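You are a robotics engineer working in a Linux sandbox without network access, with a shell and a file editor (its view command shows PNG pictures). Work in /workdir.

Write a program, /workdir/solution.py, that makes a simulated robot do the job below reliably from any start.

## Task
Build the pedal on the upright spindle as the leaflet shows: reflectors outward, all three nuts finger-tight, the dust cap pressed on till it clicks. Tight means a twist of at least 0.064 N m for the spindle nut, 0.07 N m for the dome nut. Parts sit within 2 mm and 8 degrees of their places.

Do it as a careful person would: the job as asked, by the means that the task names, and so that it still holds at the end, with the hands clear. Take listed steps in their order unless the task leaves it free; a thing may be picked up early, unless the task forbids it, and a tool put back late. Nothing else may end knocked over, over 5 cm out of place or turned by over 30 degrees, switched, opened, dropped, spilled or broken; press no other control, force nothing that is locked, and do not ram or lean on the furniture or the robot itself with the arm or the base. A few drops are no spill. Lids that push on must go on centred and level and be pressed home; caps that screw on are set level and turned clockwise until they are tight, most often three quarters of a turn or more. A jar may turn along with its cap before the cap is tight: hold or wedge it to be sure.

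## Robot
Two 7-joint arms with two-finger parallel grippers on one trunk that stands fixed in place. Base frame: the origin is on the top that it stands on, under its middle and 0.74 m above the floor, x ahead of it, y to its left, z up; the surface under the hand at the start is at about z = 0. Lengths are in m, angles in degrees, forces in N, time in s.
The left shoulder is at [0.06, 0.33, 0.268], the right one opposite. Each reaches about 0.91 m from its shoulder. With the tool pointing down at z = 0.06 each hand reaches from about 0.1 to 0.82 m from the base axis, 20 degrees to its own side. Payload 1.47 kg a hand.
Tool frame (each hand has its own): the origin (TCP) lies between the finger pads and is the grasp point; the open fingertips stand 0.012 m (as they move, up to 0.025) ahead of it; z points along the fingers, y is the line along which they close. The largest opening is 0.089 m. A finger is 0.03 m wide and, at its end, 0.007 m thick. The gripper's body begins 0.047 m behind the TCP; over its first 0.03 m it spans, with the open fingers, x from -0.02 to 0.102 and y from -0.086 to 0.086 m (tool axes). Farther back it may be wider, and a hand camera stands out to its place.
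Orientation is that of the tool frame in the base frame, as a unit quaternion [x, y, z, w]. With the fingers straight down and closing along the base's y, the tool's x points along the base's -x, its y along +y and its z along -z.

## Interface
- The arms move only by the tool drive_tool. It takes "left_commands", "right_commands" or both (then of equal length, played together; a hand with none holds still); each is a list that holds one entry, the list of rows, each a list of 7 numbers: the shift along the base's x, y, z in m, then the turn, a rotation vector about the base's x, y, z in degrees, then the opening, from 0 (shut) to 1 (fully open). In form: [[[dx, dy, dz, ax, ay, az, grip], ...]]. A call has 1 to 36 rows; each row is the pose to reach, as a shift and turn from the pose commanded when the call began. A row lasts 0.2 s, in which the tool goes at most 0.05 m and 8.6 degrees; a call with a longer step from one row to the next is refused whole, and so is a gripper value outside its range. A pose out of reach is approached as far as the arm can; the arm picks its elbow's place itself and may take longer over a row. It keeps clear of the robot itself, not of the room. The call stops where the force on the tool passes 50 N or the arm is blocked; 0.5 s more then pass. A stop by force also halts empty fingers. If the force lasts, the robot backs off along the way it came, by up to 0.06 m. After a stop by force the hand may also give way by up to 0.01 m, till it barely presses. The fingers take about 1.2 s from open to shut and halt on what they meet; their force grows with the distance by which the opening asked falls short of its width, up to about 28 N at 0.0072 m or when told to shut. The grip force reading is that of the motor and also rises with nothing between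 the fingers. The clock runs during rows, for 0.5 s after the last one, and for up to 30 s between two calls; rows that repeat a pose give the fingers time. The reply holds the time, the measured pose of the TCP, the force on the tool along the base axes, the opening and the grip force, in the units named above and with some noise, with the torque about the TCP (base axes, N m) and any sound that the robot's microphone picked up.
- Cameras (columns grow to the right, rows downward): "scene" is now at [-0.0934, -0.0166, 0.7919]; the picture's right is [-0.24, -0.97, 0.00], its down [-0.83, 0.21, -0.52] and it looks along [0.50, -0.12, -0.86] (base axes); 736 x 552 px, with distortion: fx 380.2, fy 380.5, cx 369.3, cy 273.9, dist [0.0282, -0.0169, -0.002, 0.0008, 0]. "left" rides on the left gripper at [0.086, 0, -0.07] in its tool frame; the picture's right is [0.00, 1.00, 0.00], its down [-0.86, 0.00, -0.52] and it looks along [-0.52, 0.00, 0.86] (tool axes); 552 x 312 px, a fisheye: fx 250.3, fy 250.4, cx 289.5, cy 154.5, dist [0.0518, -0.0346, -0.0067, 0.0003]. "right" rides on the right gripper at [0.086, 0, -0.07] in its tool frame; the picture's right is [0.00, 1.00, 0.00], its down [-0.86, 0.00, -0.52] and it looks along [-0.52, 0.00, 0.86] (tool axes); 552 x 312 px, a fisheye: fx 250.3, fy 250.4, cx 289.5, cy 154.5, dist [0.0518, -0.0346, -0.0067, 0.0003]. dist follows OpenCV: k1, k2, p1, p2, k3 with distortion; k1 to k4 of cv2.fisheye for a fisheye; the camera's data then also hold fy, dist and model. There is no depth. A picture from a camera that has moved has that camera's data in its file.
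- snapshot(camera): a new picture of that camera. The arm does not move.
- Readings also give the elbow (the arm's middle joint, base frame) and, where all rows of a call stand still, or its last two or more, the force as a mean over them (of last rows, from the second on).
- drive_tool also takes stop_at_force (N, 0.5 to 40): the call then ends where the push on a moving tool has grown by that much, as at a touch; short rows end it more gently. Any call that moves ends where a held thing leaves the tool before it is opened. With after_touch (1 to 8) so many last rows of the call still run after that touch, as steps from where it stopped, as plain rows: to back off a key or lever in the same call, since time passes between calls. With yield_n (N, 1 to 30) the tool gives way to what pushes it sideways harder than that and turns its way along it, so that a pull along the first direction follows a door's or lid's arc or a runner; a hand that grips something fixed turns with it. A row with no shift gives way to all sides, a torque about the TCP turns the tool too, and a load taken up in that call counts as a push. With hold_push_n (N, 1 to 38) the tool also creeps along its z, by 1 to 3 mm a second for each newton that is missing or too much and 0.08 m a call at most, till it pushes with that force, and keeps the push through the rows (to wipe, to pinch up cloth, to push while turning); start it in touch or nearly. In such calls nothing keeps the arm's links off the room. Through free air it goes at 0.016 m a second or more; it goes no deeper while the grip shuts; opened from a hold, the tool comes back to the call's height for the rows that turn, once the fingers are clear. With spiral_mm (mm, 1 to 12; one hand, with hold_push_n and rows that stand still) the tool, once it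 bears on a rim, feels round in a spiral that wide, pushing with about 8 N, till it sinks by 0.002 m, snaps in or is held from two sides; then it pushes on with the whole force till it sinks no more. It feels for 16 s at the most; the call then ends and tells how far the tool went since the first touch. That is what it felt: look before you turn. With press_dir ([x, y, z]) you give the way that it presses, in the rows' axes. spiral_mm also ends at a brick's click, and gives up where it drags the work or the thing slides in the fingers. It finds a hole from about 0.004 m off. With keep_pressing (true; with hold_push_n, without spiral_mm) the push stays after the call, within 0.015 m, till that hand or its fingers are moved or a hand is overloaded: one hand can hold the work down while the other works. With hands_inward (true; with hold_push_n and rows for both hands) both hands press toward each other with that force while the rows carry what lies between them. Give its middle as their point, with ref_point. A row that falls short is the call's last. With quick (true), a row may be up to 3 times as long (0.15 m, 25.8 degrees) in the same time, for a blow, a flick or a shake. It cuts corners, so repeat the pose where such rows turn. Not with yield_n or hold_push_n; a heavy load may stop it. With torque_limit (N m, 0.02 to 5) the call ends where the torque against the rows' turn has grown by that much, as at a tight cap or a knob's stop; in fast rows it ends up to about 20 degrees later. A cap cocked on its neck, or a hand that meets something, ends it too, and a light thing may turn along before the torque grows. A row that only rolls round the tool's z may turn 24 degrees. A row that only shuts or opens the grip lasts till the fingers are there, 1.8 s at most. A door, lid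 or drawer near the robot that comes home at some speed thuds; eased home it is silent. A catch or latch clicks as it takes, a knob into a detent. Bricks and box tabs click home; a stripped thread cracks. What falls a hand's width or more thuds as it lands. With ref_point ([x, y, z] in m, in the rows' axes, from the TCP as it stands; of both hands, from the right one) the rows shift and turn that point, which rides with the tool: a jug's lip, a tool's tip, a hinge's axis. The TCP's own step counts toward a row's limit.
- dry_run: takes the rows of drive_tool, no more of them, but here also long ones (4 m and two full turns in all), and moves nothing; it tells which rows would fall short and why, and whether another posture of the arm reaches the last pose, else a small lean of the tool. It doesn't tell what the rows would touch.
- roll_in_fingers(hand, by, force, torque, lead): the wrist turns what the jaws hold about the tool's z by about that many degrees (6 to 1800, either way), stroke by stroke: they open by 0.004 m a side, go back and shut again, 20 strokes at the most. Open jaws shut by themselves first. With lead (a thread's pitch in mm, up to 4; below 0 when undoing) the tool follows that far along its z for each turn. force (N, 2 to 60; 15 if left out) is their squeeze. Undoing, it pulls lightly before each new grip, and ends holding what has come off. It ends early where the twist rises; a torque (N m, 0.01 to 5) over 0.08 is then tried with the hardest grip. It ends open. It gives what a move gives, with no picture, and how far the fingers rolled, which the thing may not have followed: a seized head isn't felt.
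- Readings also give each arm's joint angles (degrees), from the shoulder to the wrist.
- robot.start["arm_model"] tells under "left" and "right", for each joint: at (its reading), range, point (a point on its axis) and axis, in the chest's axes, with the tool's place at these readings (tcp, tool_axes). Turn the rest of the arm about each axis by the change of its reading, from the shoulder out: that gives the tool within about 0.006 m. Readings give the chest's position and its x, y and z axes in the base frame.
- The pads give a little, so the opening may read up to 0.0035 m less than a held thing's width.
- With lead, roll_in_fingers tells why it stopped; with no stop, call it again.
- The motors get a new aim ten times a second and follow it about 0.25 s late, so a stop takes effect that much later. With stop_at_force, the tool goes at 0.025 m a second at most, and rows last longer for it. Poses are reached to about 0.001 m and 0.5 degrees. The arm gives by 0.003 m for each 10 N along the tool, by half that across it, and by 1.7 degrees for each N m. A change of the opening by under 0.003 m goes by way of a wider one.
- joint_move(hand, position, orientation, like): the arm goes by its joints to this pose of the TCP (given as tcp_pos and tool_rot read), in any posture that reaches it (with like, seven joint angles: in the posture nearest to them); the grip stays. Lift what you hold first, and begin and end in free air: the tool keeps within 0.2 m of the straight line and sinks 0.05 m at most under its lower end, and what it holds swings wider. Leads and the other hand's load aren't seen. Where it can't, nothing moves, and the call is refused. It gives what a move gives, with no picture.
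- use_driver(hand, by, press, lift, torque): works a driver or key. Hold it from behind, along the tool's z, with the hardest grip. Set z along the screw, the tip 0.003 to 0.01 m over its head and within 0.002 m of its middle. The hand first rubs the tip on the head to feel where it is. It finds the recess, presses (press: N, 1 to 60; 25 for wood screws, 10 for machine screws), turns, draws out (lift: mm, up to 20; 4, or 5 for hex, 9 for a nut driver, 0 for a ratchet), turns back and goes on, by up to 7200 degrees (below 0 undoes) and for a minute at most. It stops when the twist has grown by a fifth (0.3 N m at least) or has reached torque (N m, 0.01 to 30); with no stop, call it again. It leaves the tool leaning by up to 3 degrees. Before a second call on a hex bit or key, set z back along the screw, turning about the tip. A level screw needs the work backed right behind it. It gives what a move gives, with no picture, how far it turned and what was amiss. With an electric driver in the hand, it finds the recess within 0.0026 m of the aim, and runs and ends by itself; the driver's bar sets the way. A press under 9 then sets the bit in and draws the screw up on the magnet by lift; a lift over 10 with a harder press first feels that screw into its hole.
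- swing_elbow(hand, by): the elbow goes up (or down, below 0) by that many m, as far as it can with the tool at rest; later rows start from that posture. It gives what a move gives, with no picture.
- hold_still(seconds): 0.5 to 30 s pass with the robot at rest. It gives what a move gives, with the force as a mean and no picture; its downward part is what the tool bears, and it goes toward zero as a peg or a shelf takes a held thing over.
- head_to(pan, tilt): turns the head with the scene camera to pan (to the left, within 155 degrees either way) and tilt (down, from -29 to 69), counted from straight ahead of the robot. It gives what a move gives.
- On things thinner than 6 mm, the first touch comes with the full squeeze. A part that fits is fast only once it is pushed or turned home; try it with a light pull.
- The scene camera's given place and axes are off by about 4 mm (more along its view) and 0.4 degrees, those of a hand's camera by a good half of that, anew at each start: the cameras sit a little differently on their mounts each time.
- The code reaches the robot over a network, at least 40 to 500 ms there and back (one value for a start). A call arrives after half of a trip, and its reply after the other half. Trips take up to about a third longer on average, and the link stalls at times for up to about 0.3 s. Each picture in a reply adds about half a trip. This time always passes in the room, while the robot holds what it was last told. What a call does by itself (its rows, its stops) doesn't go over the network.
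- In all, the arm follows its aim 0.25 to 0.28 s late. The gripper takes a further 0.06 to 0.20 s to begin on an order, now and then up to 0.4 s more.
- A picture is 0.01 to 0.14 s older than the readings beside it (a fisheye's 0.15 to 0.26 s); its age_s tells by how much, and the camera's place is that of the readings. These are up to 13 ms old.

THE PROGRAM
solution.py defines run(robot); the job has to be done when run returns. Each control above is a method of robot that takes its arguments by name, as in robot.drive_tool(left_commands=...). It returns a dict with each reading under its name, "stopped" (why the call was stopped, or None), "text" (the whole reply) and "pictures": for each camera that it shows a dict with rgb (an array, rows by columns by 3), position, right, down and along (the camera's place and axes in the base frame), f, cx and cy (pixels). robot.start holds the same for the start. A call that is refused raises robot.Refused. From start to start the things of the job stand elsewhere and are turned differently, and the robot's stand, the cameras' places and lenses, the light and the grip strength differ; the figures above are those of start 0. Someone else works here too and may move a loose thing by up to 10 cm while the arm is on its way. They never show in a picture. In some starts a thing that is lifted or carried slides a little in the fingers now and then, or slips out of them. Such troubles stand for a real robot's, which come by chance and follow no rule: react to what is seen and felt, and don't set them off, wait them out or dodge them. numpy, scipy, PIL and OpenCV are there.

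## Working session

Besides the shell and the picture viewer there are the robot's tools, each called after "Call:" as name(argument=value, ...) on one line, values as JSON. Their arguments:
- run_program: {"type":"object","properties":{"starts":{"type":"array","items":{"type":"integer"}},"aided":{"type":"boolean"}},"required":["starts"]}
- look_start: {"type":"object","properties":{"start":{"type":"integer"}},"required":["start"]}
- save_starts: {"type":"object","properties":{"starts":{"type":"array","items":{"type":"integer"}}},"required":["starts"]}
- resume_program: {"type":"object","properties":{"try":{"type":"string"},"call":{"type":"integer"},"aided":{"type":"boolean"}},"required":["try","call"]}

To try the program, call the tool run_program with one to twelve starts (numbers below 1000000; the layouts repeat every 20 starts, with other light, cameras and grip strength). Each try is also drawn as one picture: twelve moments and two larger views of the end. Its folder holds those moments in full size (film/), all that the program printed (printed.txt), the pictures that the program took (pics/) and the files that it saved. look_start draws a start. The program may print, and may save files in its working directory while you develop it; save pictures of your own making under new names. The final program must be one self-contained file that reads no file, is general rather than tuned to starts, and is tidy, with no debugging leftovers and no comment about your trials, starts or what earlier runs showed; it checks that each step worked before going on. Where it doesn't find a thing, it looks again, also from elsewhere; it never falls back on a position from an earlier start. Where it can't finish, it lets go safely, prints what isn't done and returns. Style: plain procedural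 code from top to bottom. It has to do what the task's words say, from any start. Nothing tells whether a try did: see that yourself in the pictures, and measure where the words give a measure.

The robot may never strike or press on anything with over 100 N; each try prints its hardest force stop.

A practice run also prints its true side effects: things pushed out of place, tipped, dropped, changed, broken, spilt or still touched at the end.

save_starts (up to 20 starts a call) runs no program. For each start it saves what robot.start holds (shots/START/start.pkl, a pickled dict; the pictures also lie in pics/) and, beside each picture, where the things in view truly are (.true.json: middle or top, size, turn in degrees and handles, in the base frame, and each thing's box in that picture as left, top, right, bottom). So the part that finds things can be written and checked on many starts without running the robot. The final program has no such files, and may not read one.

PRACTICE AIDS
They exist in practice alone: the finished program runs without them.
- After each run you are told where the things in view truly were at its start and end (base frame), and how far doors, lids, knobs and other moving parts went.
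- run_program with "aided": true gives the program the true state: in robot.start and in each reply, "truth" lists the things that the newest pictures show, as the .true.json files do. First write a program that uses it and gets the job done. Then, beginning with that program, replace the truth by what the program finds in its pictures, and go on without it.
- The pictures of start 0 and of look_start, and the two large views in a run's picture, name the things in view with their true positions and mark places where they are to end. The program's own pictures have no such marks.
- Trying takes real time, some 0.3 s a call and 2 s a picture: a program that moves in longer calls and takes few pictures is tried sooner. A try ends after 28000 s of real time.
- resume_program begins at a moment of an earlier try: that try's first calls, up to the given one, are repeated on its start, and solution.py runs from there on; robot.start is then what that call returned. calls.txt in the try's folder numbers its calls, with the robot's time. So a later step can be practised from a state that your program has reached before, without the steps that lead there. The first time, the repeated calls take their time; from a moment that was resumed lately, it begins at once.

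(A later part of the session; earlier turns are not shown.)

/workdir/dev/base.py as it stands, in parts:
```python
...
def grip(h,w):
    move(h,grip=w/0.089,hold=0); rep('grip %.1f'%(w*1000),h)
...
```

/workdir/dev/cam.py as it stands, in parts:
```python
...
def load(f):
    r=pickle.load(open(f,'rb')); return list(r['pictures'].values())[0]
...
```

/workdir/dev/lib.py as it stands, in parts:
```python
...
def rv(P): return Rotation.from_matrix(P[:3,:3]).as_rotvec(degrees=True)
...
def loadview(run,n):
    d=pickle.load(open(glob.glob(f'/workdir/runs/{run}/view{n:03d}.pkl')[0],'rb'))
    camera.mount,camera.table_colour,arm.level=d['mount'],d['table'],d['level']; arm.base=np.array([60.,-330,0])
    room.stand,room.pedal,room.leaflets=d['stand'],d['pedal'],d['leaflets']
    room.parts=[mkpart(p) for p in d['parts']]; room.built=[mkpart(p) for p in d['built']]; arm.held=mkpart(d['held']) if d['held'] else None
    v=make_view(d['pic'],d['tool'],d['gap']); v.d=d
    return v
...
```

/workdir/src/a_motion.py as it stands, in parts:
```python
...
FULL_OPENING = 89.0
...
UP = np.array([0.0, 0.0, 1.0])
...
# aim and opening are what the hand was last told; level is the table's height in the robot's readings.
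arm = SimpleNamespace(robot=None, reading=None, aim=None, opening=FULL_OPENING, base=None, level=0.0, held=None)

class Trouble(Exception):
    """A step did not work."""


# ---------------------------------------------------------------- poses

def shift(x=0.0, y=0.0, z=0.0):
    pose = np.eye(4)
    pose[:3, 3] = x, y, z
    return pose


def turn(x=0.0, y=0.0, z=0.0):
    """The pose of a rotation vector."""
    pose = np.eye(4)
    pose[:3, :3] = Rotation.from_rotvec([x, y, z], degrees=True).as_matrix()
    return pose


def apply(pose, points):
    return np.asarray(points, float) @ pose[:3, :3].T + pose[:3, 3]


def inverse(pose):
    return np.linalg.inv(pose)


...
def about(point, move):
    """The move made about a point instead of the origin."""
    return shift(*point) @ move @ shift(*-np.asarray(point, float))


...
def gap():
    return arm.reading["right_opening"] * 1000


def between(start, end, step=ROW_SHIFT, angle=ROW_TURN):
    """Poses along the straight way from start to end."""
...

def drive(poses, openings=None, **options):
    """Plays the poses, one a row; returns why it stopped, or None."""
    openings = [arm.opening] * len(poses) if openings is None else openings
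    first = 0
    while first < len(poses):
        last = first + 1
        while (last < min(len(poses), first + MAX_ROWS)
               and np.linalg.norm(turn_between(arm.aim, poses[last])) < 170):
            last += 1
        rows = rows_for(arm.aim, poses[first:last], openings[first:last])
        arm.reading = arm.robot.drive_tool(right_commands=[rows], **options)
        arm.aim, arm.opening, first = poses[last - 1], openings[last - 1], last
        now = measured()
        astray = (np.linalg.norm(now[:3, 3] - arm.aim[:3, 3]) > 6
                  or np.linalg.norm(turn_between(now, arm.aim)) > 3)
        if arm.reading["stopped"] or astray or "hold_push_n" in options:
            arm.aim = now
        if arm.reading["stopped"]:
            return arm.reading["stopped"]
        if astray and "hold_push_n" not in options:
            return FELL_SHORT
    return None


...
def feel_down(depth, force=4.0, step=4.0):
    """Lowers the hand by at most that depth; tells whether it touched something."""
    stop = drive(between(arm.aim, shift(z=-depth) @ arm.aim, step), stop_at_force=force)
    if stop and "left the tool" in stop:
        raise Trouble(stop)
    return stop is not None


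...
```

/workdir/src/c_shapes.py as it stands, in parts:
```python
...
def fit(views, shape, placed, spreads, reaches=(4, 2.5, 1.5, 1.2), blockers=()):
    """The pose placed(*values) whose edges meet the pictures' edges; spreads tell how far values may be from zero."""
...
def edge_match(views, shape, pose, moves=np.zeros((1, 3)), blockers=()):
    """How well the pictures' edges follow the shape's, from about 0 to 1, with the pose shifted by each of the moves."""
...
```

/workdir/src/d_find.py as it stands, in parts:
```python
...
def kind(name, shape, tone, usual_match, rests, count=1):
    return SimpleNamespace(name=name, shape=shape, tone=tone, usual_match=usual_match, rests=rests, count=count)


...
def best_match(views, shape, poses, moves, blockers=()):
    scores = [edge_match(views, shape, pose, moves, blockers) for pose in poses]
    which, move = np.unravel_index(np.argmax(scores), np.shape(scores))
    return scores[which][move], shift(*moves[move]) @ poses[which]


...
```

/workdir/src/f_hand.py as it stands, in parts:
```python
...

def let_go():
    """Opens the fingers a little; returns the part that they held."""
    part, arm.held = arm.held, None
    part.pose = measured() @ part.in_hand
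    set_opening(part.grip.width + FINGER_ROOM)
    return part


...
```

```bash
cd /workdir; cat src/g_build.py dev/log.py dev/lib.py; ls runs | tail -30
```

```text
# ---------------------------------------------------------------- the pedal

TUBE_TOP, ROD_TOP, TREAD_LENGTH, SLOT_MIDDLE = 119.5, 117.5, 62.0, 8.45
SEAT_HEIGHTS = {"large bearing": 36.0, "barrel": 36.0, "small bearing": 115.5, "washer": 120.5, "spindle nut": 122.5,
                "tread": 46.5, "reflector": 46.5, "end plate": 108.5, "dome nut": 111.0, "dust cap": 116.0}
SEAT_RADII = {"tread": ROD_RADIUS, "dome nut": ROD_RADIUS, "reflector": ROD_RADIUS + SLOT_MIDDLE}


def seat_of(name, side=0):
    """Where a part belongs in the pedal's frame, whose x runs along the flange."""
    return turn(z=180 * side) @ shift(SEAT_RADII.get(name, 0.0), 0, SEAT_HEIGHTS[name])


def foot_of_held():
    return (measured() @ arm.held.in_hand)[:3, 3]


def see_pedal(views):
    """Measures how the barrel has turned on the spindle and how it leans in its play."""
    shape = joined([(part.kind.shape, part.seat) for part in room.built if part.kind.shape is not LARGE_BEARING])
    upright = shift(*room.stand[:3, 3])
    yaw = bearing(room.pedal[:3, 0])
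    for turns in (np.arange(-6, 7, 2), np.arange(-90, 90, 3)):
        match, pose = best_match(views, shape, [upright @ turn(z=yaw + more) for more in turns], level_moves(1, 1))
        if match > 0.3:
            break
    room.pedal = fit(views, shape, lambda x, y, *lean: shift(x, y) @ about(upright[:3, 3] + 40 * UP, turn(*lean)) @ pose,
                     [0.3, 0.3, 0.5, 0.5, 5], (3, 2, 1.5, 1.2))


def carry_over(place, yaws, height):
    """Brings the held part over a place, its foot at that height and turned there by the handiest of the yaws."""
    level = shift(*place[:2, 3], height) @ turn(z=bearing(place[:3, 0]))
    options = [SimpleNamespace(pose=level @ turn(z=yaw) @ inverse(arm.held.in_hand), yaw=yaw, cost=0) for yaw in yaws]
    best = safest(obstacles(), options, lambda option: gap(), 1)
    if best is None:
        raise Trouble(f"the hand can't bring the {arm.held.kind.name} to its place")
    travel(best.pose)
    return best.yaw


def aim_held(point, yaw):
    """Sets the held part upright with its foot at the point."""
    settle(shift(*point) @ turn(z=yaw) @ inverse(arm.held.in_hand), arm.held.in_hand[:3, 3])


def slide_down(end, spiral=2.0, force=8.0):
    """Lowers the held part till its foot is at end; where it bears on a rim, it feels round for the way."""
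    for _ in range(3):
        if foot_of_held()[2] > end + 1.5 and feel_down(foot_of_held()[2] - end) and foot_of_held()[2] > end + 1.5:
            press(force, spiral_mm=spiral)
    if foot_of_held()[2] > end + 1.5:
        raise Trouble(f"the {arm.held.kind.name} does not slide on")


def leave_on(seat):
    """Lets go of the held part, which should now be at its seat, and lifts the hand clear."""
    part = let_go()
    part.seat = seat
    room.built.append(part)
    go(hover(obstacles(), arm.aim, arm.opening), 15)
    return part


def check_seated(part):
    place = room.pedal @ part.seat
    top = apply(place, part.kind.shape.corners)[:, 2].max()
    views = views_of(np.array([*place[:2, 3], top]), 2, 55)
    if len(room.built) > 1:
        see_pedal(views)


def thread_on_spindle(name, yaws, end):
    """Fetches a part and slides it down the spindle till its foot is at end."""
    fetch(name)
    place = room.stand @ turn(z=90)
    yaw = bearing(place[:3, 0]) + carry_over(place, yaws, SPINDLE_TOP + 14)
    look()
    aim_held([*place[:2, 3], SPINDLE_TOP + 2.5], yaw)
    look()
    slide_down(end)
    return yaw


def fit_large_bearing():
    thread_on_spindle("large bearing", ALL_ROUND, 68)
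    check_seated(leave_on(seat_of("large bearing")))


def fit_barrel():
    room.pedal = shift(*room.stand[:3, 3]) @ turn(z=thread_on_spindle("barrel", ACROSS, SEAT_HEIGHTS["barrel"]))
    check_seated(leave_on(seat_of("barrel")))


def fit_small_bearing():
    thread_on_spindle("small bearing", ALL_ROUND, TUBE_TOP - 1.5)
    check_seated(leave_on(seat_of("small bearing")))


def fit_washer():
    thread_on_spindle("washer", ALL_ROUND, 123)
    check_seated(leave_on(seat_of("washer")))


def fit_spindle_nut():
    thread_on_spindle("spindle nut", ALL_ROUND, SPINDLE_TOP - 1)
    for _ in range(5):
        arm.reading = arm.robot.roll_in_fingers(hand="right", by=1800, lead=1.25, force=15, torque=0.12)
        arm.aim, arm.opening = measured(), gap()
        if arm.reading["stopped"]:
            break
    check_seated(leave_on(seat_of("spindle nut")))


def bring_to_pedal(seat, yaws, entry):
    """Brings the held part to just over its seat's entry height; returns its turn on the seat."""
    see_pedal(views_of(apply(room.pedal @ seat, [0, 0, entry - seat[2, 3]]), 1, 60))
    yaw = carry_over(room.pedal @ seat, yaws, SPINDLE_TOP + 14)
    see_pedal([look()])
    place = room.pedal @ seat
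    aim_held(apply(place, [0, 0, entry + 2.5 - seat[2, 3]]), bearing(place[:3, 0]) + yaw)
    look()
    return yaw


def fit_tread(side):
    fetch("tread")
    seat = seat_of("tread", side)
    bring_to_pedal(seat, [0], ROD_TOP)
    slide_down(seat[2, 3])
    check_seated(leave_on(seat))


def fit_end_plate():
    fetch("end plate")
    seat = seat_of("end plate")
    bring_to_pedal(seat, ACROSS, SPINDLE_TOP)
    slide_down(seat[2, 3])
    check_seated(leave_on(seat))


def fit_dome_nut(side):
    seat = seat_of("dome nut", side)
    place = room.pedal @ seat
    outward = bearing(place[:3, 0])
    middle, offset = min([(outward, 8), (outward + 180, -8)],
                         key=lambda way: abs(wrist_roll_at(hand_pose(place[:3, 3], way[0]))))
    part = fetch("dome nut", offset)
    start = middle + 60 - outward - hand_yaw(inverse(part.in_hand))
    bring_to_pedal(seat, [start], ROD_TOP)
    feel_down(5, 2.5, 1)
    axis = apply(measured(), part.grip.point)
    for stroke in range(34):
        sweep = [about(axis, turn(z=-angle)) @ arm.aim for angle in np.arange(8, 121, 8)]
        stop = drive(sweep, torque_limit=0.12, **({"hold_push_n": 2} if stroke < 1 else {}))
        if stop:
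            break
        set_opening(16)
        axis[2] = max(axis[2] - 0.27, seat[2, 3] + 5.5)
        poses = [hand_pose(axis, middle + angle) @ shift(*-part.grip.point) for angle in np.arange(-52, 61, 8)]
        drive(poses)
        set_opening(7)
    check_seated(leave_on(seat))


def fit_dust_cap():
    fetch("dust cap")
    seat = seat_of("dust cap")
    across = -hand_yaw(inverse(arm.held.in_hand))
    bring_to_pedal(seat, [across, across + 180], SPINDLE_TOP)
    feel_down(18)
    part = leave_on(seat)
    set_opening(0)
    feel_down(25)
    press(30, 10)
    rise(20)
    set_opening(40)
    check_seated(part)


STEPS = [("the large bearing", fit_large_bearing, ()), ("the barrel", fit_barrel, ()),
         ("the small bearing", fit_small_bearing, ()), ("the washer", fit_washer, ()),
         ("the spindle nut", fit_spindle_nut, ()), ("the first tread", fit_tread, (0,)),
         ("the second tread", fit_tread, (1,)), ("the end plate", fit_end_plate, ()),
         ("the first dome nut", fit_dome_nut, (0,)), ("the second dome nut", fit_dome_nut, (1,)),
         ("the dust cap", fit_dust_cap, ())]


def park_left_hand():
    start = measured("left")
    poses = between(start, hand_pose([250, 450, 350], 30))
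    arm.reading = arm.robot.drive_tool(left_commands=[rows_for(start, poses, [FULL_OPENING] * len(poses))])


def run(robot):
    arm.robot, arm.reading, arm.level, arm.held = robot, robot.start, 0.0, None
    arm.aim, arm.opening = measured(), FULL_OPENING
    arm.base = np.array(robot.start["arm_model"]["right"]["point"][0]) * 1000
    park_left_hand()
    survey()
    clear_round_spindle()
    for name, step, values in STEPS:
        try:
            step(*values)
        except Trouble as why:
            print(f"Not done: {name}: {why}.")
            return


# ======================================================== DEV LOGGING
import pickle, time, copy, traceback, os
np.set_printoptions(linewidth=220, suppress=True, precision=1)
D = SimpleNamespace(stack=[], n=0, truth=[], t0=time.time())
TN={'end plate':'pedal end plate','barrel':'pedal barrel','tread':'rubber tread','reflector':'amber reflector','washer':'brass washer'}
def P(*a): print('%6.1f'%arm.reading['time_s'], ' '*len(D.stack), *a, flush=True)
def tru(name, near):
    c=[t for t in D.truth if t['name']==TN.get(name,name)]
    if not c: return 'no truth'
    t=min(c,key=lambda t:np.linalg.norm(np.array(t['centre'])*1000-near))
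    return 'true-bel %s yaw %s tilt %s'%(np.round(np.array(t['centre'])*1000-near,1),t['yaw'],t['tilt'])
def mid(shape,pose): return apply(pose,(shape.corners.min(0)+shape.corners.max(0))/2)
def heldinfo():
    h=arm.held
    if not h: return ''
    p=measured()@h.in_hand
    return 'foot %s %s'%(p[:3,3],tru(h.kind.name,mid(h.kind.shape,p)))
class Spy:
    def __init__(s,r): s.r=r; s.start=r.start; s.Refused=r.Refused
    def __getattr__(s,n):
        def f(**k):
            r=getattr(s.r,n)(**k)
            if r.get('truth'): D.truth=r['truth']
            if n=='snapshot': D.pic=r['pictures']['right']
            elif n=='dry_run':
                if 'right hand would fall short' in r: P('   dry:',r['right hand would fall short'][:130])
            else:
                extra={a:b for a,b in r.items() if not a.startswith(('left','right','chest','head','text','time','truth','pict','stopped'))}
                opts={a:b for a,b in k.items() if not a.endswith('commands') and a!='hand'}
                if r['stopped'] or extra or 'hold_push_n' in k or n!='drive_tool' or getattr(D,'verbose',0):
                    old=arm.reading; arm.reading=r
                    P('  >',n if n!='drive_tool' else '',opts,(r['stopped'] or '')[:60],extra or '','z %.1f'%measured()[2,3],'F',r['right_ft_force'],'T',r['right_wrist_torque'],'gap %.1f'%gap(),heldinfo())
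                    arm.reading=old
            return r
        return f
def plain(p): return dict(kind=p.kind.name,rest=int(p.rest is not p.kind.rests[0]),**{k:getattr(p,k) for k in('pose','seat','in_hand','gap') if hasattr(p,k)},point=p.grip.point if hasattr(p,'grip') else None)
def wrapf(name,after=None,show=True):
    f=globals()[name]
    def g(*a,**k):
        if show: P(name,*[x for x in a if isinstance(x,(str,int,float))])
        D.stack.append(name)
        try: r=f(*a,**k)
        except Trouble as e: P('TROUBLE',e) if not getattr(e,'said',0) else 0; e.said=1; raise
        finally: D.stack.pop()
        if after: after(r,*a,**k)
        return r
    globals()[name]=g
def after_look(v):
    os.makedirs('v',exist_ok=True)
    pickle.dump(dict(pic=D.pic,tool=v.tool,gap=v.opening,stack=list(D.stack),mount=camera.mount,level=arm.level,table=camera.table_colour,truth=D.truth,time=arm.reading['time_s'],
        held=plain(arm.held) if arm.held else None,parts=[plain(p) for p in room.parts],built=[plain(p) for p in room.built],stand=room.stand,pedal=room.pedal,leaflets=room.leaflets),open('view%03d.pkl'%D.n,'wb'))
    if arm.held: P(' view',D.n,heldinfo())
    D.n+=1
wrapf('look',after_look,False)
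def after_survey(r):
    P('mount',camera.mount[:3,3],'level %.2f'%arm.level,'stand',room.stand[:3,3],'leaflets',len(room.leaflets),'real %d'%(time.time()-D.t0))
    for p in room.parts: P('   ',p.kind.name,middle_of(p),'%.2f'%p.match,'L' if p.rest is not p.kind.rests[0] else '')
    pickle.dump((room.boards,room.clutter),open('maps.pkl','wb'))
wrapf('survey',after_survey)
wrapf('look_closely',lambda r,p:P(' close',p.kind.name,'views',D.n-3,'NOT THERE' if not r else '',middle_of(p),'yaw %.0f'%bearing(p.pose[:3,0]),'L' if p.rest is not p.kind.rests[0] else '','match %.2f'%p.match,tru(p.kind.name,middle_of(p))),False)
wrapf('best_grip',lambda g,*a:P(' grip',None if g is None else 'yaw %.0f lean %.0f point %s roll %.0f clear %s'%(hand_yaw(g.pose),hand_lean(g.pose),g.point,wrist_roll_at(g.pose),clearances(obstacles(a[0]),apply(g.pose,load_points(g.width+FINGER_ROOM))))),False)
wrapf('pick',lambda r,*a:P(' picked gap %.1f'%gap(),heldinfo()),False)
wrapf('see_pedal',lambda r,v:P(' pedal view',D.n-1,'yaw %.1f'%bearing(room.pedal[:3,0]),'top off',apply(room.pedal,[0,0,119])[:2]-room.stand[:2,3],tru('barrel',apply(room.pedal,[0,0,77.7]))),False)
wrapf('check_seated',lambda r,p:P(' seated view',D.n-2,p.kind.name,r,tru(p.kind.name,mid(p.kind.shape,room.pedal@p.seat))),False)
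wrapf('aim_held',lambda r,p,y:P(' aimed miss',foot_of_held()-p,heldinfo()),False)
wrapf('slide_down',lambda r,*a,**k:P(' slid',heldinfo()),False)
for n in ('search','put_down'): wrapf(n)
for n in [n for n in globals() if n.startswith('fit_')]: wrapf(n)
STEPS=[(a,globals()[f.__name__],c) for a,f,c in STEPS]
_run=run
def run(robot):
    try: _run(Spy(robot))
    except Exception: traceback.print_exc(); print(traceback.format_exc())
    P('END real %d'%(time.time()-D.t0))
import glob,pickle,sys,os,time
from PIL import Image
exec(''.join(open(f).read() for f in sorted(glob.glob('/workdir/src/*.py'))))
def save(name,im,sc=1):
    im=np.clip(im,0,255).astype('uint8')
    if sc!=1: im=cv2.resize(im,None,fx=sc,fy=sc,interpolation=cv2.INTER_CUBIC if sc>1 else cv2.INTER_AREA)
    Image.fromarray(im).save('/workdir/pics/'+name+'.png')
def tile(ims,cols):
    ims=[np.repeat(i[...,None],3,2) if i.ndim==2 else i for i in ims]
    h=max(i.shape[0] for i in ims);w=max(i.shape[1] for i in ims)
    ims=[np.pad(i,((0,h-i.shape[0]+2),(0,w-i.shape[1]+2),(0,0))) for i in ims]
    while len(ims)%cols: ims.append(ims[0]*0)
    return np.vstack([np.hstack(ims[i:i+cols]) for i in range(0,len(ims),cols)])
import json
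def dataset(s,n=None):
    d=pickle.load(open(glob.glob(f'/workdir/runs/01[56]_start{s}/survey.pkl')[0],'rb'))
    camera.table_colour=None; camera.mount=np.eye(4)
    if 'arm' in globals(): arm.base=np.array([60.,-330,0])
    V=[make_view(*o) for o in d['pics'][:n]]
    learn_table_colour(V[:15])
    for v in V[15:]: develop(v)
    T={}
    for c in('scene','left','right'):
        for t in json.load(open(f'/workdir/shots/{s}/pics/000_{c}.true.json'))['things']: T[(t['name'],tuple(np.round(t['centre'],2)))]=t
    for t in d['truth']: T[(t['name'],tuple(np.round(t['centre'],2)))]=t
    return V,list(T.values())
def overlay(v,things,centre,w=60,px=300,blockers=()):
    """upright crop round centre (w mm wide) with the shapes' edges"""
    c=eye(v); d=np.array(centre,float)-c; D=np.linalg.norm(d); d/=D
    r=np.cross(d,[0,0,1]); r/=np.linalg.norm(r); u=np.cross(r,d)
    s=np.linspace(-w/2,w/2,px)
    im=sample(v.rgb,project(v,np.array(centre)+s[None,:,None]*r-s[:,None,None]*u),cv2.INTER_CUBIC)
    im=np.ascontiguousarray(((im.clip(0,255)/255.)**0.7*255).astype('uint8'))
    for shape,pose in things:
        n,_,_,o=seen_edges(v,shape,pose,blockers)
        q=apply(pose,shape.edges[n,0])-c; q=q*(D/(q@d))[:,None]
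        for a,b,oo in zip((q@r/w+.5)*(px-1),(.5-q@u/w)*(px-1),o): cv2.circle(im,(int(a*16),int(b*16)),13,(255,0,0) if oo else (0,255,0),-1,cv2.LINE_AA,4)
    return im.astype(float)
def rv(P): return Rotation.from_matrix(P[:3,:3]).as_rotvec(degrees=True)
def subshape(shape,test):
    return SimpleNamespace(edges=shape.edges[test(*shape.edges[:,0].T)],solids=shape.solids)
def dims(V,shape,P,test,c=(0,0,0),iso=False,usez=True,reaches=(2.5,2,1.5,1.2),blockers=()):
    sub=subshape(shape,test); out=[0]
    ext=np.ptp(sub.edges[:,0],axis=0)
    def placed(a,b,z):
        if iso: b=a*ext[1]/ext[0]
        out[0]=(ext[0]+a,ext[1]+b,z*usez)
        return P@shift(*c)@shift(z=z*usez)@np.diag([1+a/ext[0],1+b/ext[1],1,1])@shift(*-np.array(c))
    fit(V,sub,placed,[9,9,9],reaches,blockers); return out[0]
def mkpart(d):
    k=KINDS[d['kind']]; return SimpleNamespace(**{**d,'kind':k,'rest':k.rests[d['rest']]})
def loadview(run,n):
    d=pickle.load(open(glob.glob(f'/workdir/runs/{run}/view{n:03d}.pkl')[0],'rb'))
    camera.mount,camera.table_colour,arm.level=d['mount'],d['table'],d['level']; arm.base=np.array([60.,-330,0])
    room.stand,room.pedal,room.leaflets=d['stand'],d['pedal'],d['leaflets']
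    room.parts=[mkpart(p) for p in d['parts']]; room.built=[mkpart(p) for p in d['built']]; arm.held=mkpart(d['held']) if d['held'] else None
    v=make_view(d['pic'],d['tool'],d['gap']); v.d=d
    return v
np.set_printoptions(linewidth=220,suppress=True,precision=2)
008_start0
009_start0
010_start0
011_start0
012_start0
013_start0
014_start0
014_start9
015_start0
015_start1
015_start10
015_start11
015_start2
015_start3
015_start4
015_start5
015_start6
015_start7
015_start8
015_start9
016_start12
016_start13
016_start14
016_start15
016_start16
016_start17
016_start18
016_start19
017_start0
017_start4
```

```bash
cd /workdir; cat runs/017_start0/printed.txt; cat dev/t17.py dev/t18.py; ls runs/017_start0 | head -20; ls dev; ls pics | head -100
```

```text
   3.2  survey
  95.1  mount [-3.  -1.9 -2.6] level 0.26 stand [ 348.9 -130.1    0. ] leaflets 3 real 163
  95.1      end plate [ 295.7 -258.    19.2] 1.05 
  95.1      barrel [420.8  24.9  51.7] 1.12 
  95.1      tread [ 453.7 -128.2   31. ] 0.97 
  95.1      tread [ 487.1 -225.5   31. ] 1.05 
  95.1      dust cap [240.3 -88.7   9.8] 1.09 
  95.1      reflector [ 348.1 -223.2   40.5] 1.10 
  95.1      reflector [ 351.3 -287.6   40.5] 0.98 
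  95.1      small bearing [286.8  -9.   24.5] 1.19 
  95.1      large bearing [286.7  58.7  25. ] 0.90 
  95.1      washer [346.9  59.   22.9] 1.01 
  95.1      spindle nut [346.8  -9.   25.3] 0.98 
  95.1      dome nut [ 363.1 -359.8    6.5] 0.96 
  95.1      dome nut [ 503.5 -138.4    5.5] 0.65 L
  95.1  fit_large_bearing
 136.5    close large bearing views 21  [286.6  58.9  25. ] yaw -0  match 1.74 true-bel [-0.6  0.1  0. ] yaw -90.0 tilt 0
 136.5    grip yaw -105 lean -0 point [ 0.   0.  19.4] roll -25 clear [6, 6]
 147.3    picked gap 21.8 foot [286.4  59.9  39.4] true-bel [-0.5  0.1 -0.4] yaw -90.0 tilt 0
 150.9    view 25 foot [ 349.6 -130.5  147.2] true-bel [ 0.3  0.5 -0.2] yaw -120.0 tilt 0
 154.3    aimed miss [-0.3 -0.1 -0.5] foot [ 348.6 -130.2  133. ] true-bel [0.4 0.2 0. ] yaw -120.0 tilt 0
 155.1    view 26 foot [ 348.6 -130.2  132.9] true-bel [0.4 0.2 0.1] yaw -120.0 tilt 0
 159.4    slid foot [ 348.8 -130.    68.3] true-bel [ 0.2 -0.  -0.3] yaw -120.0 tilt 0
 168.6    seated view 27 large bearing None true-bel [-0.9  0.1  0. ] yaw -124.0 tilt 0
 168.6  fit_barrel
 181.0    close barrel views 29  [421.1  25.   51.7] yaw 90  match 1.18 true-bel [-1.1  0.   0.3] yaw -90.0 tilt 0
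 181.0    grip yaw -270 lean -0 point [0.  0.  7.9] roll 111 clear [6, 6]
 202.2    picked gap 20.7 foot [421.1  24.9  22.6] true-bel [ 0.   0.1 -0.3] yaw -90.0 tilt 0
 205.6    view 33 foot [ 348.6 -128.5  143.6] true-bel [ 0.4  0.5 -0.3] yaw -90.0 tilt 0
 207.4    aimed miss [-0.2 -0.2 -0. ] foot [ 348.7 -130.3  133.5] true-bel [ 0.3  0.3 -0.2] yaw -90.0 tilt 0
 208.2    view 34 foot [ 348.6 -130.4  133.4] true-bel [ 0.3  0.4 -0.1] yaw -90.0 tilt 0
 214.0    slid foot [ 348.2 -129.9   37. ] true-bel [-0.  -0.2  0.3] yaw -90.0 tilt 0
 222.7     pedal view 36 yaw 89.9 top off [-0.  -0.1] true-bel [-0.8  0.1  0.3] yaw -90.0 tilt 0
 222.7    seated view 35 barrel None true-bel [-0.8  0.1  0.3] yaw -90.0 tilt 0
 222.7  fit_small_bearing
 233.9    close small bearing views 37  [286.7  -9.4  24.5] yaw 11  match 0.98 true-bel [-0.7  0.4  0.5] yaw -90.0 tilt 0
 233.9    grip yaw 41 lean -0 point [ 0.   0.  21.5] roll 148 clear [6, 6]
 244.9    picked gap 16.1 foot [286.9 -10.5  40.1] true-bel [ 0.1 -0.5  0.4] yaw -90.0 tilt 0
 248.3    view 41 foot [ 347.8 -130.6  145.5] true-bel [ 0.2 -0.4 -0. ] yaw -102.0 tilt 0
 254.2    aimed miss [-0.4  0.3  0.2] foot [ 348.5 -129.7  133.7] true-bel [-0.5 -0.3 -0.2] yaw -102.0 tilt 0
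 255.0    view 42 foot [ 348.5 -129.7  133.7] true-bel [-0.5 -0.3 -0.2] yaw -102.0 tilt 0
 256.9      >  {'stop_at_force': 4.0} stopped in row 4 (right hand): the force on the tool changed  z 144.7 F [-0.2, 0.6, 0.0] T [-0.01, -0.02, 0.02] gap 16.1 foot [ 348.7 -130.   118.4] true-bel [-0.7 -0.   0.1] yaw -102.0 tilt 0
 256.9    slid foot [ 348.7 -130.   118.4] true-bel [-0.7 -0.   0.1] yaw -102.0 tilt 0
 265.8     pedal view 44 yaw 89.6 top off [-0.2 -0. ] true-bel [-0.7  0.1  0.3] yaw -90.0 tilt 0
 265.8    seated view 43 small bearing None true-bel [-0.6  0.1  0. ] yaw -100.0 tilt 0
 265.8  fit_washer
 279.1    close washer views 45  [346.8  58.3  22.9] yaw -13  match 1.33 true-bel [-0.8  0.7  0.1] yaw -90.0 tilt 0
 279.1    grip yaw -193 lean -0 point [ 0.   0.  21.7] roll 45 clear [6, 6]
 294.6    picked gap 15.1 foot [346.4  58.5  41.4] true-bel [-0.4  0.5  0.7] yaw -90.0 tilt 0
 298.3    view 49 foot [ 348.2 -130.8  146.3] true-bel [-0.2  0.8 -0.2] yaw -108.0 tilt 0
 302.5    aimed miss [ 0.1  0.1 -0.1] foot [ 349.  -130.   133.4] true-bel [-0.   0.  -0.3] yaw -108.0 tilt 0
 303.3    view 50 foot [ 349.  -129.9  133.3] true-bel [-1.  -0.2 -0.2] yaw -108.0 tilt 0
 304.7      >  {'stop_at_force': 4.0} stopped in row 3 (right hand): the force on the tool changed  z 152.7 F [0.4, -0.5, -1.1] T [0.0, 0.01, -0.01] gap 15.1 foot [ 349.3 -129.9  129.7] true-bel [-0.3 -0.1  0.4] yaw -108.0 tilt 0
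 312.1      >  {'hold_push_n': 8.0, 'spiral_mm': 2.0} stopped in row 5 (right hand): it sank and bears again, or i {'the right tool went since the first touch': [-0.0015, -0.0007, 0.0]} z 145.0 F [0.1, 0.3, 0.3] T [0.01, 0.02, 0.04] gap 15.1 foot [ 348.4 -130.1  122. ] true-bel [-0.3  0.1  0.1] yaw -108.0 tilt 2
 312.1    slid foot [ 348.4 -130.1  122. ] true-bel [-0.3  0.1  0.1] yaw -108.0 tilt 2
 320.3     pedal view 52 yaw 89.8 top off [-0.2  0.2] true-bel [-0.7 -0.3  0.3] yaw -90.0 tilt 0
 320.3    seated view 51 washer None true-bel [-0.7 -0.2  0.6] yaw -109.0 tilt 0
 320.3  fit_spindle_nut
 331.3    close spindle nut views 53  [346.9  -9.5  25.3] yaw -3  match 1.20 true-bel [-0.9  0.5 -0.3] yaw -90.0 tilt 0
 331.3    grip yaw -3 lean -0 point [ 0.  0. 20.] roll -137 clear [6, 6]
 346.4    picked gap 13.4 foot [346.9 -10.8  38.7] true-bel [-0.9 -0.2  0. ] yaw -92.0 tilt 0
 349.7    view 57 foot [ 349.1 -130.6  144.6] true-bel [-1.1  0.6  0.1] yaw -104.0 tilt 0
 355.4    aimed miss [-0.5 -0.1  0.1] foot [ 348.3 -130.2  133.6] true-bel [-1.3  0.2  0.1] yaw -104.0 tilt 0
 356.2    view 58 foot [ 348.3 -130.2  133.6] true-bel [-1.3  0.2  0.1] yaw -104.0 tilt 0
 357.5      >  {'stop_at_force': 4.0} stopped in row 1 (right hand): the force on the tool changed  z 156.1 F [-1.3, 0.4, 0.2] T [-0.01, 0.02, 0.03] gap 13.4 foot [ 349.1 -130.1  130.6] true-bel [-1.1  0.1  0.1] yaw -104.0 tilt 0
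 357.5    slid foot [ 349.1 -130.1  130.6] true-bel [-1.1  0.1  0.1] yaw -104.0 tilt 0
 420.0     > roll_in_fingers {'by': 1800, 'lead': 1.25, 'force': 15, 'torque': 0.12}  {'fingers rolled': 1190.0, 'strokes': 7} z 150.9 F [-0.5, 0.4, -0.5] T [0.0, -0.03, 0.03] gap 21.3 foot [ 348.1 -129.7  125.4] true-bel [-0.1 -0.3  0.3] yaw 145.0 tilt 0
 479.4     > roll_in_fingers {'by': 1800, 'lead': 1.25, 'force': 15, 'torque': 0.12}  {'fingers rolled': 940.0, 'strokes': 6} z 147.3 F [0.1, 0.4, 0.3] T [0.03, -0.01, -0.02] gap 21.3 foot [ 348.5 -129.8  121.8] true-bel [-0.6 -0.2  0.9] yaw -75.0 tilt 0
 499.6     > roll_in_fingers {'by': 1800, 'lead': 1.25, 'force': 15, 'torque': 0.12} the twist at the wrist rose to the torque asked for {'fingers rolled': 21.0, 'strokes': 2} z 146.9 F [0.0, 0.6, -0.9] T [-0.01, 0.05, 0.0] gap 21.3 foot [ 349.1 -130.2  121.4] true-bel [-1.1  0.2  1.3] yaw -104.0 tilt 0
 507.5     pedal view 60 yaw 89.8 top off [-0.1 -0. ] true-bel [-0.7  0.1  0.3] yaw -90.0 tilt 0
 507.5    seated view 59 spindle nut None true-bel [-0.8  0.1  0.3] yaw -104.0 tilt 0
 507.5  fit_tread 0
 518.2    close tread views 61  [ 453.3 -128.2   31. ] yaw 159  match 1.18 true-bel [-0.3  0.2 -0. ] yaw 159.0 tilt 0
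 518.2    grip yaw -201 lean -0 point [ 0.   0.  13.8] roll 53 clear [6, 6]
 531.0    picked gap 24.0 foot [ 454.2 -128.3   12.3] true-bel [-1.2  0.2  0.7] yaw 159.0 tilt 0
 533.3     >  {}  {'heard': 'thud'} z 175.8 F [0.1, -0.9, 0.5] T [-0.01, -0.02, -0.01] gap 5.6 foot [ 383.4 -101.1  109.4] true-bel [  96.8 -103.9 -109.4] yaw -114.0 tilt 180
 534.2      >  {} stopped in row 1 (right hand): the held thing left the tool;  z 175.8 F [0.4, -0.2, 0.3] T [-0.01, -0.01, -0.03] gap 0.0 foot [ 383.7 -101.   109.4] true-bel [  96.5 -104.  -109.4] yaw -114.0 tilt 180
 534.2    view 65 foot [ 383.7 -101.   109.4] true-bel [  96.5 -104.  -109.4] yaw -114.0 tilt 180
 534.2    pedal view 65 yaw 89.6 top off [-0.2 -0. ] true-bel [-0.8 -0.   0.3] yaw -90.0 tilt 0
 538.9    view 66 foot [ 349.2 -101.4  145.1] true-bel [ 131.  -103.5 -145.1] yaw -114.0 tilt 180
 538.9    pedal view 66 yaw 89.7 top off [-0.2  0.2] true-bel [-0.9 -0.3  0.3] yaw -90.0 tilt 0
 544.3    aimed miss [-0.1  0.   0.2] foot [ 348.8 -100.8  120.3] true-bel [ 131.1 -104.3 -120.3] yaw -114.0 tilt 180
 545.1    view 67 foot [ 348.6 -101.3  120.3] true-bel [ 131.3 -103.8 -120.3] yaw -114.0 tilt 180
 548.6      >  {'stop_at_force': 4.0} stopped in row 14 (right hand): the force on the tool change  z 141.7 F [-0.2, 0.8, 0.3] T [0.01, -0.01, 0.0] gap 0.0 foot [ 348.7 -101.1   75.3] true-bel [ 131.2 -104.   -75.3] yaw -114.0 tilt 180
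 565.6      >  {'hold_push_n': 8.0, 'spiral_mm': 2.0}  {'the right tool went since the first touch': [0.0024, 0.0019, -0.0004]} z 140.9 F [-0.6, -1.3, 7.0] T [-0.01, 0.03, -0.01] gap 0.0 foot [351.5 -98.9  74.5] true-bel [ 128.3 -106.2  -74.5] yaw -114.0 tilt 180
 566.5      >  {'stop_at_force': 4.0} stopped in row 2 (right hand): the force on the tool changed  z 141.3 F [-0.2, 0.6, 0.9] T [0.02, 0.0, -0.01] gap 0.0 foot [351.6 -98.9  74.9] true-bel [ 128.4 -106.2  -74.9] yaw -114.0 tilt 180
 583.7      >  {'hold_push_n': 8.0, 'spiral_mm': 2.0}  {'the right tool went since the first touch': [0.0008, 0.0017, -0.0002]} z 140.9 F [-0.9, -1.7, 7.4] T [-0.07, 0.02, -0.01] gap 0.0 foot [353.  -97.   74.5] true-bel [ 126.9 -108.1  -74.5] yaw -114.0 tilt 180
 584.7      >  {'stop_at_force': 4.0} stopped in row 2 (right hand): the force on the tool changed  z 141.4 F [0.2, 1.0, 1.5] T [0.03, -0.01, 0.01] gap 0.0 foot [353.5 -96.7  75. ] true-bel [ 126.5 -108.6  -75. ] yaw -114.0 tilt 180
 601.9      >  {'hold_push_n': 8.0, 'spiral_mm': 2.0}  {'the right tool went since the first touch': [0.0027, 0.0015, -0.0002]} z 140.9 F [-1.0, -1.4, 9.8] T [-0.11, 0.04, -0.04] gap 0.0 foot [355.5 -94.3  74.5] true-bel [ 124.3 -110.9  -74.5] yaw -114.0 tilt 180
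 601.9    TROUBLE the tread does not slide on
Not done: the first tread: the tread does not slide on.
 601.9  END real 591
exec(open('/workdir/dev/lib.py').read())
ims=[]
V=[loadview('017_start0',n) for n in (61,62,63,64)]
p=min(room.parts,key=lambda p:np.linalg.norm(p.pose[:2,3]-V[-1].tool[:2,3]))
P=refit(V,TREAD,p.pose); c=apply(P,[0,0,58])
for v in V: ims+=[overlay(v,[],c,44,300),overlay(v,[(TREAD,P)],c,44,300)]
print([round(float(edge_match(V[:3],TREAD,P@turn(z=a))[0]),2) for a in (0,90,180,270)])
for n in (27,35,43,51,59,60):
    v=loadview('017_start0',n); b=room.built[-1]; Q=room.pedal@b.seat; c=apply(Q,[0,0,b.kind.shape.corners[:,2].max()])
    ims+=[overlay(v,[],c,44,300),overlay(v,[(b.kind.shape,Q)],c,44,300)]
save('m',tile(ims,4),0.8)
exec(open('/workdir/dev/lib.py').read())
def off(v,shape,P,bl=()):
    R=v.tool[:3,:3]; out=[0]
    def placed(a,b): out[0]=np.array([a,b]); return shift(*(R@[a,b,0]))@P
    Q=fit([v],shape,placed,[3,3],(3,2,1.5,1.2),bl); return out[0],round(float(edge_match([v],shape,Q,blockers=bl)[0]),2)
TIP=subshape(STAND_DETAIL,lambda x,y,z:z>112)
for run in sys.argv[1:]:
  print(run)
  for n in range(15,66):
    if not glob.glob(f'/workdir/runs/{run}/view{n:03d}.pkl'): break
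    v=loadview(run,n); h=arm.held; st=v.d['stack']
    if h and h.kind.name!='tread':
        P=v.tool@h.in_hand; print(n,'held',h.kind.name,*off(v,h.kind.shape,P),'spindle',*off(v,TIP,room.stand,solids_at(h.kind.shape,P)))
    elif 'look_closely' in st or 'pick' in st:
        # final pose: from the pick view
        k=n
        while 'pick' not in pickle.load(open(glob.glob(f'/workdir/runs/{run}/view{k:03d}.pkl')[0],'rb'))['stack']: k+=1
        parts=pickle.load(open(glob.glob(f'/workdir/runs/{run}/view{k:03d}.pkl')[0],'rb'))['parts']
        p=min(map(mkpart,parts),key=lambda p:np.linalg.norm(p.pose[:2,3]-v.tool[:2,3]))
        print(n,'   ',p.kind.name,'yaw %d lean %d z %d'%(hand_yaw(v.tool),hand_lean(v.tool),v.tool[2,3]),*off(v,p.kind.shape,p.pose))
calls.txt
film
film.png
maps.pkl
pics
printed.txt
solution.py
v
view000.pkl
view001.pkl
view002.pkl
view003.pkl
view004.pkl
view005.pkl
view006.pkl
view007.pkl
view008.pkl
view009.pkl
view010.pkl
view011.pkl
ba.py
base.py
cal0.npy
cam.py
crop.py
e1.py
e10.py
e2.py
e3.py
e4.py
e5.py
e6.py
e7.py
e8.py
e9.py
fit.py
last.sh
lib.py
log.py
m_parts.py
m_stand.py
mk.sh
mont.py
s1.py
stand0.json
standrough.py
t1.py
t10.py
t11.py
t12.py
t13.py
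t14.py
t15.py
t16.py
t17.py
t18.py
t2.py
t3.py
t4.py
t5.py
t6.py
t7.py
t8.py
t9.py
a.png
all0.png
all1.png
b.png
barrel.png
m.png
sc0.png
sc12.png
sc16.png
sc4.png
sc8.png
tread1.png
```

View /workdir/start0/pics/000_scene.png

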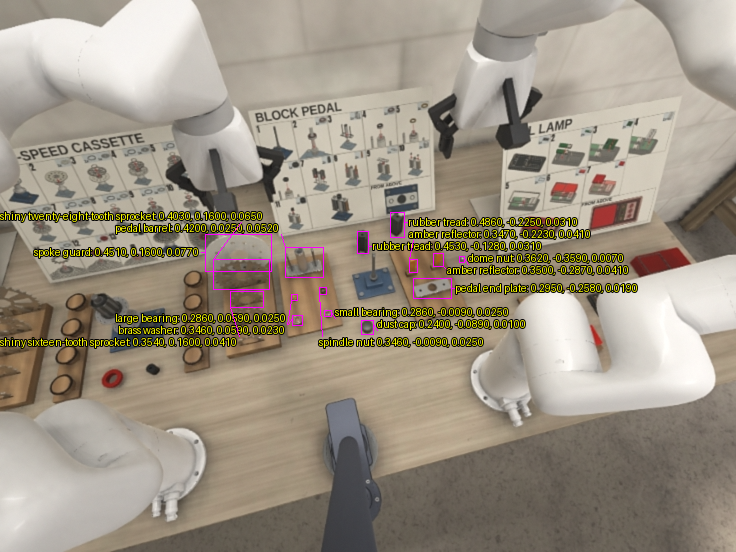

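```bash
cd /workdir; python3 - <<'E'
import re
p='src/a_motion.py'; s=open(p).read()
s=s.replace('''    """A step did not work."""

''','''    """A step did not work."""


class Dropped(Trouble):
    """The held part has left the fingers."""

''')
s=s.replace('''opening=FULL_OPENING, base=None, level=0.0, held=None)''','''opening=FULL_OPENING, base=None, level=0.0, held=None)''')
s=s.replace('''            arm.aim = now
        if arm.reading["stopped"]:
''','''            arm.aim = now
        check_grip()
        if arm.reading["stopped"]:
''')
s=s.replace('''def drive(poses, openings=None, **options):''','''def check_grip():
    part = arm.held
    if part and (gap() < max(part.gap - 2.5, 0.4 * part.gap) or "left the tool" in (arm.reading["stopped"] or "")):
        arm.held = None
        raise Dropped(f"the {part.kind.name} slipped out of the fingers")


def drive(poses, openings=None, **options):''')
s=s.replace('''    stop = drive(between(arm.aim, shift(z=-depth) @ arm.aim, step), stop_at_force=force)
    if stop and "left the tool" in stop:
        raise Trouble(stop)
    return stop is not None
''','''    return drive(between(arm.aim, shift(z=-depth) @ arm.aim, step), stop_at_force=force) is not None
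''')
open(p,'w').write(s)
p='src/f_hand.py'; s=open(p).read()
s=s.replace('''def let_go():''','''def see_held(view):
    """Measures how the held part sits in the fingers; a large change is put down to a slide along them."""
    part = arm.held
    shape, point = part.kind.shape, part.grip.point

    def fitted(start, spreads):
        held = inverse(view.tool) @ start
        pose = fit([view], shape, lambda x, y, z, *spin: view.tool @ shift(x, y, z) @ about(point, turn(*spin)) @ held,
                   spreads, (2.5, 1.5, 1.2))
        return edge_match([view], shape, pose)[0], pose

    sideways = np.outer(np.arange(-1.5, 1.6, 0.5), view.tool[:3, 1])
    match, pose = fitted(best_match([view], shape, [view.tool @ part.in_hand], sideways)[1], [0.7, 1, 0.3, 0.7, 0.7, 1])
    tilted = [view.tool @ about(point, turn(y=pitch)) @ part.in_hand for pitch in np.arange(-15, 16, 1.5)]
    slides = (sideways[:, None] - np.outer(np.arange(-2, 12, 0.5), UP)).reshape(-1, 3)
    slid_match, slid = fitted(best_match([view], shape, tilted, slides)[1], [0.7, 1, 1, 0.7, 2, 1])
    if slid_match > 1.15 * match + 0.03:
        match, pose = slid_match, slid
    if match > 0.15:
        part.in_hand = inverse(view.tool) @ pose
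    return match


def let_go():''')
open(p,'w').write(s)
E
cat > dev/t19.py <<'E'
exec(open('/workdir/dev/lib.py').read())
TN={'end plate':'pedal end plate','barrel':'pedal barrel','tread':'rubber tread','reflector':'amber reflector','washer':'brass washer'}
ims=[]
for run in sys.argv[1:]:
  for f in sorted(glob.glob(f'/workdir/runs/{run}/view*.pkl')):
    d=pickle.load(open(f,'rb'))
    if not d['held']: continue
    n=int(f[-7:-4]); v=loadview(run,n); h=arm.held; h.grip=SimpleNamespace(point=h.point)
    old=h.in_hand.copy(); t=time.time(); m=see_held(v); t=time.time()-t
    c=(h.kind.shape.corners.min(0)+h.kind.shape.corners.max(0))/2
    tr=min([np.array(x['centre'])*1000 for x in d['truth'] if x['name']==TN.get(h.kind.name,h.kind.name)] or [np.zeros(3)],key=lambda p:np.linalg.norm(p-v.tool[:3,3]))
    print(run,n,h.kind.name,'%.2f'%m,'foot',h.in_hand[:3,3]-old[:3,3],'rot',rv(h.in_hand@inverse(old)),'truth-new',apply(inverse(v.tool),tr)-apply(h.in_hand,c),'%.1fs'%t)
E
export OMP_NUM_THREADS=1 OPENBLAS_NUM_THREADS=1; python3 dev/t19.py 017_start0 017_start4
```

```text
017_start0 25 large bearing 0.63 foot [0.33 0.99 0.02] rot [-0.09 -0.35 -0.01] truth-new [ 0.27 -1.12  0.17] 0.3s
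017_start0 26 large bearing 0.66 foot [0.31 0.8  0.03] rot [-0.12 -0.31 -0.01] truth-new [ 0.08 -0.67 -0.13] 0.3s
017_start0 33 barrel 0.45 foot [ 0.57 -0.48  0.1 ] rot [-0.08 -0.01  0.34] truth-new [-1.1   0.18  0.24] 0.6s
017_start0 34 barrel 0.42 foot [ 0.62 -0.71 -0.08] rot [-0.   -0.08  0.32] truth-new [-1.04  0.41  0.22] 0.7s
017_start0 41 small bearing 0.32 foot [-0.5  -0.81 -0.08] rot [-0.1  -0.2  -0.01] truth-new [0.49 0.39 0.08] 0.3s
017_start0 42 small bearing 0.27 foot [-0.47 -0.72 -0.05] rot [-0.14  0.09 -0.02] truth-new [1.04 0.72 0.25] 0.4s
017_start0 49 washer 0.56 foot [-0.09 -0.05 -0.  ] rot [-0.02  0.14 -0.  ] truth-new [-0.5  -0.56  0.19] 0.3s
017_start0 50 washer 0.54 foot [-0.12  0.08 -0.02] rot [0.01 0.01 0.  ] truth-new [-0.66  0.54  0.22] 0.3s
017_start0 57 spindle nut 0.40 foot [ 1.05  0.17 -1.43] rot [-0.03 10.39 -0.03] truth-new [0.79 0.07 1.22] 0.3s
017_start0 58 spindle nut 0.31 foot [ 1.14  0.13 -1.64] rot [-0.01 10.48 -0.02] truth-new [ 0.8  -0.33  1.43] 0.2s
017_start0 65 tread 0.30 foot [ 0.57 -1.69  0.03] rot [ 0.05  0.27 -0.12] truth-new [ 96.05 105.85 109.16] 0.3s
017_start0 66 tread -0.04 foot [0. 0. 0.] rot [ 0.  0. -0.] truth-new [ 104.18 -130.63  144.92] 0.3s
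017_start0 67 tread -0.10 foot [0. 0. 0.] rot [ 0.  0. -0.] truth-new [ 103.   -132.52  119.64] 0.3s
017_start4 34 large bearing 0.61 foot [-0.32  0.61 -0.22] rot [ 0.05 -0.86  0.  ] truth-new [-0.05 -0.15 -0.27] 0.3s
017_start4 35 large bearing 0.61 foot [ 0.12  0.44 -0.14] rot [-0.   -0.85 -0.  ] truth-new [-0.35 -0.38  0.45] 0.4s
017_start4 42 barrel 0.49 foot [ 0.4  0.7 -0.1] rot [ 0.22  0.56 -0.14] truth-new [-0.16 -0.72  0.45] 0.5s
017_start4 43 barrel 0.46 foot [0.16 0.69 0.  ] rot [ 0.26  0.36 -0.16] truth-new [-0.22 -0.78  0.54] 0.5s
017_start4 50 small bearing 0.37 foot [-0.19  0.71 -0.01] rot [-0.06 -0.07  0.  ] truth-new [-0.13 -0.77 -0.1 ] 0.3s
017_start4 51 small bearing 0.31 foot [-0.48  0.6  -0.08] rot [-0.08 -0.26  0.01] truth-new [ 0.1  -1.21 -0.02] 0.3s
017_start4 58 washer 0.42 foot [-0.18  1.21 -0.01] rot [ 0.03 -0.06  0.01] truth-new [ 0.44 -0.98  0.12] 0.4s
017_start4 59 washer 0.38 foot [-0.04  0.89  0.  ] rot [-0.02 -0.01 -0.  ] truth-new [ 0.76 -1.03 -0.4 ] 0.3s
```

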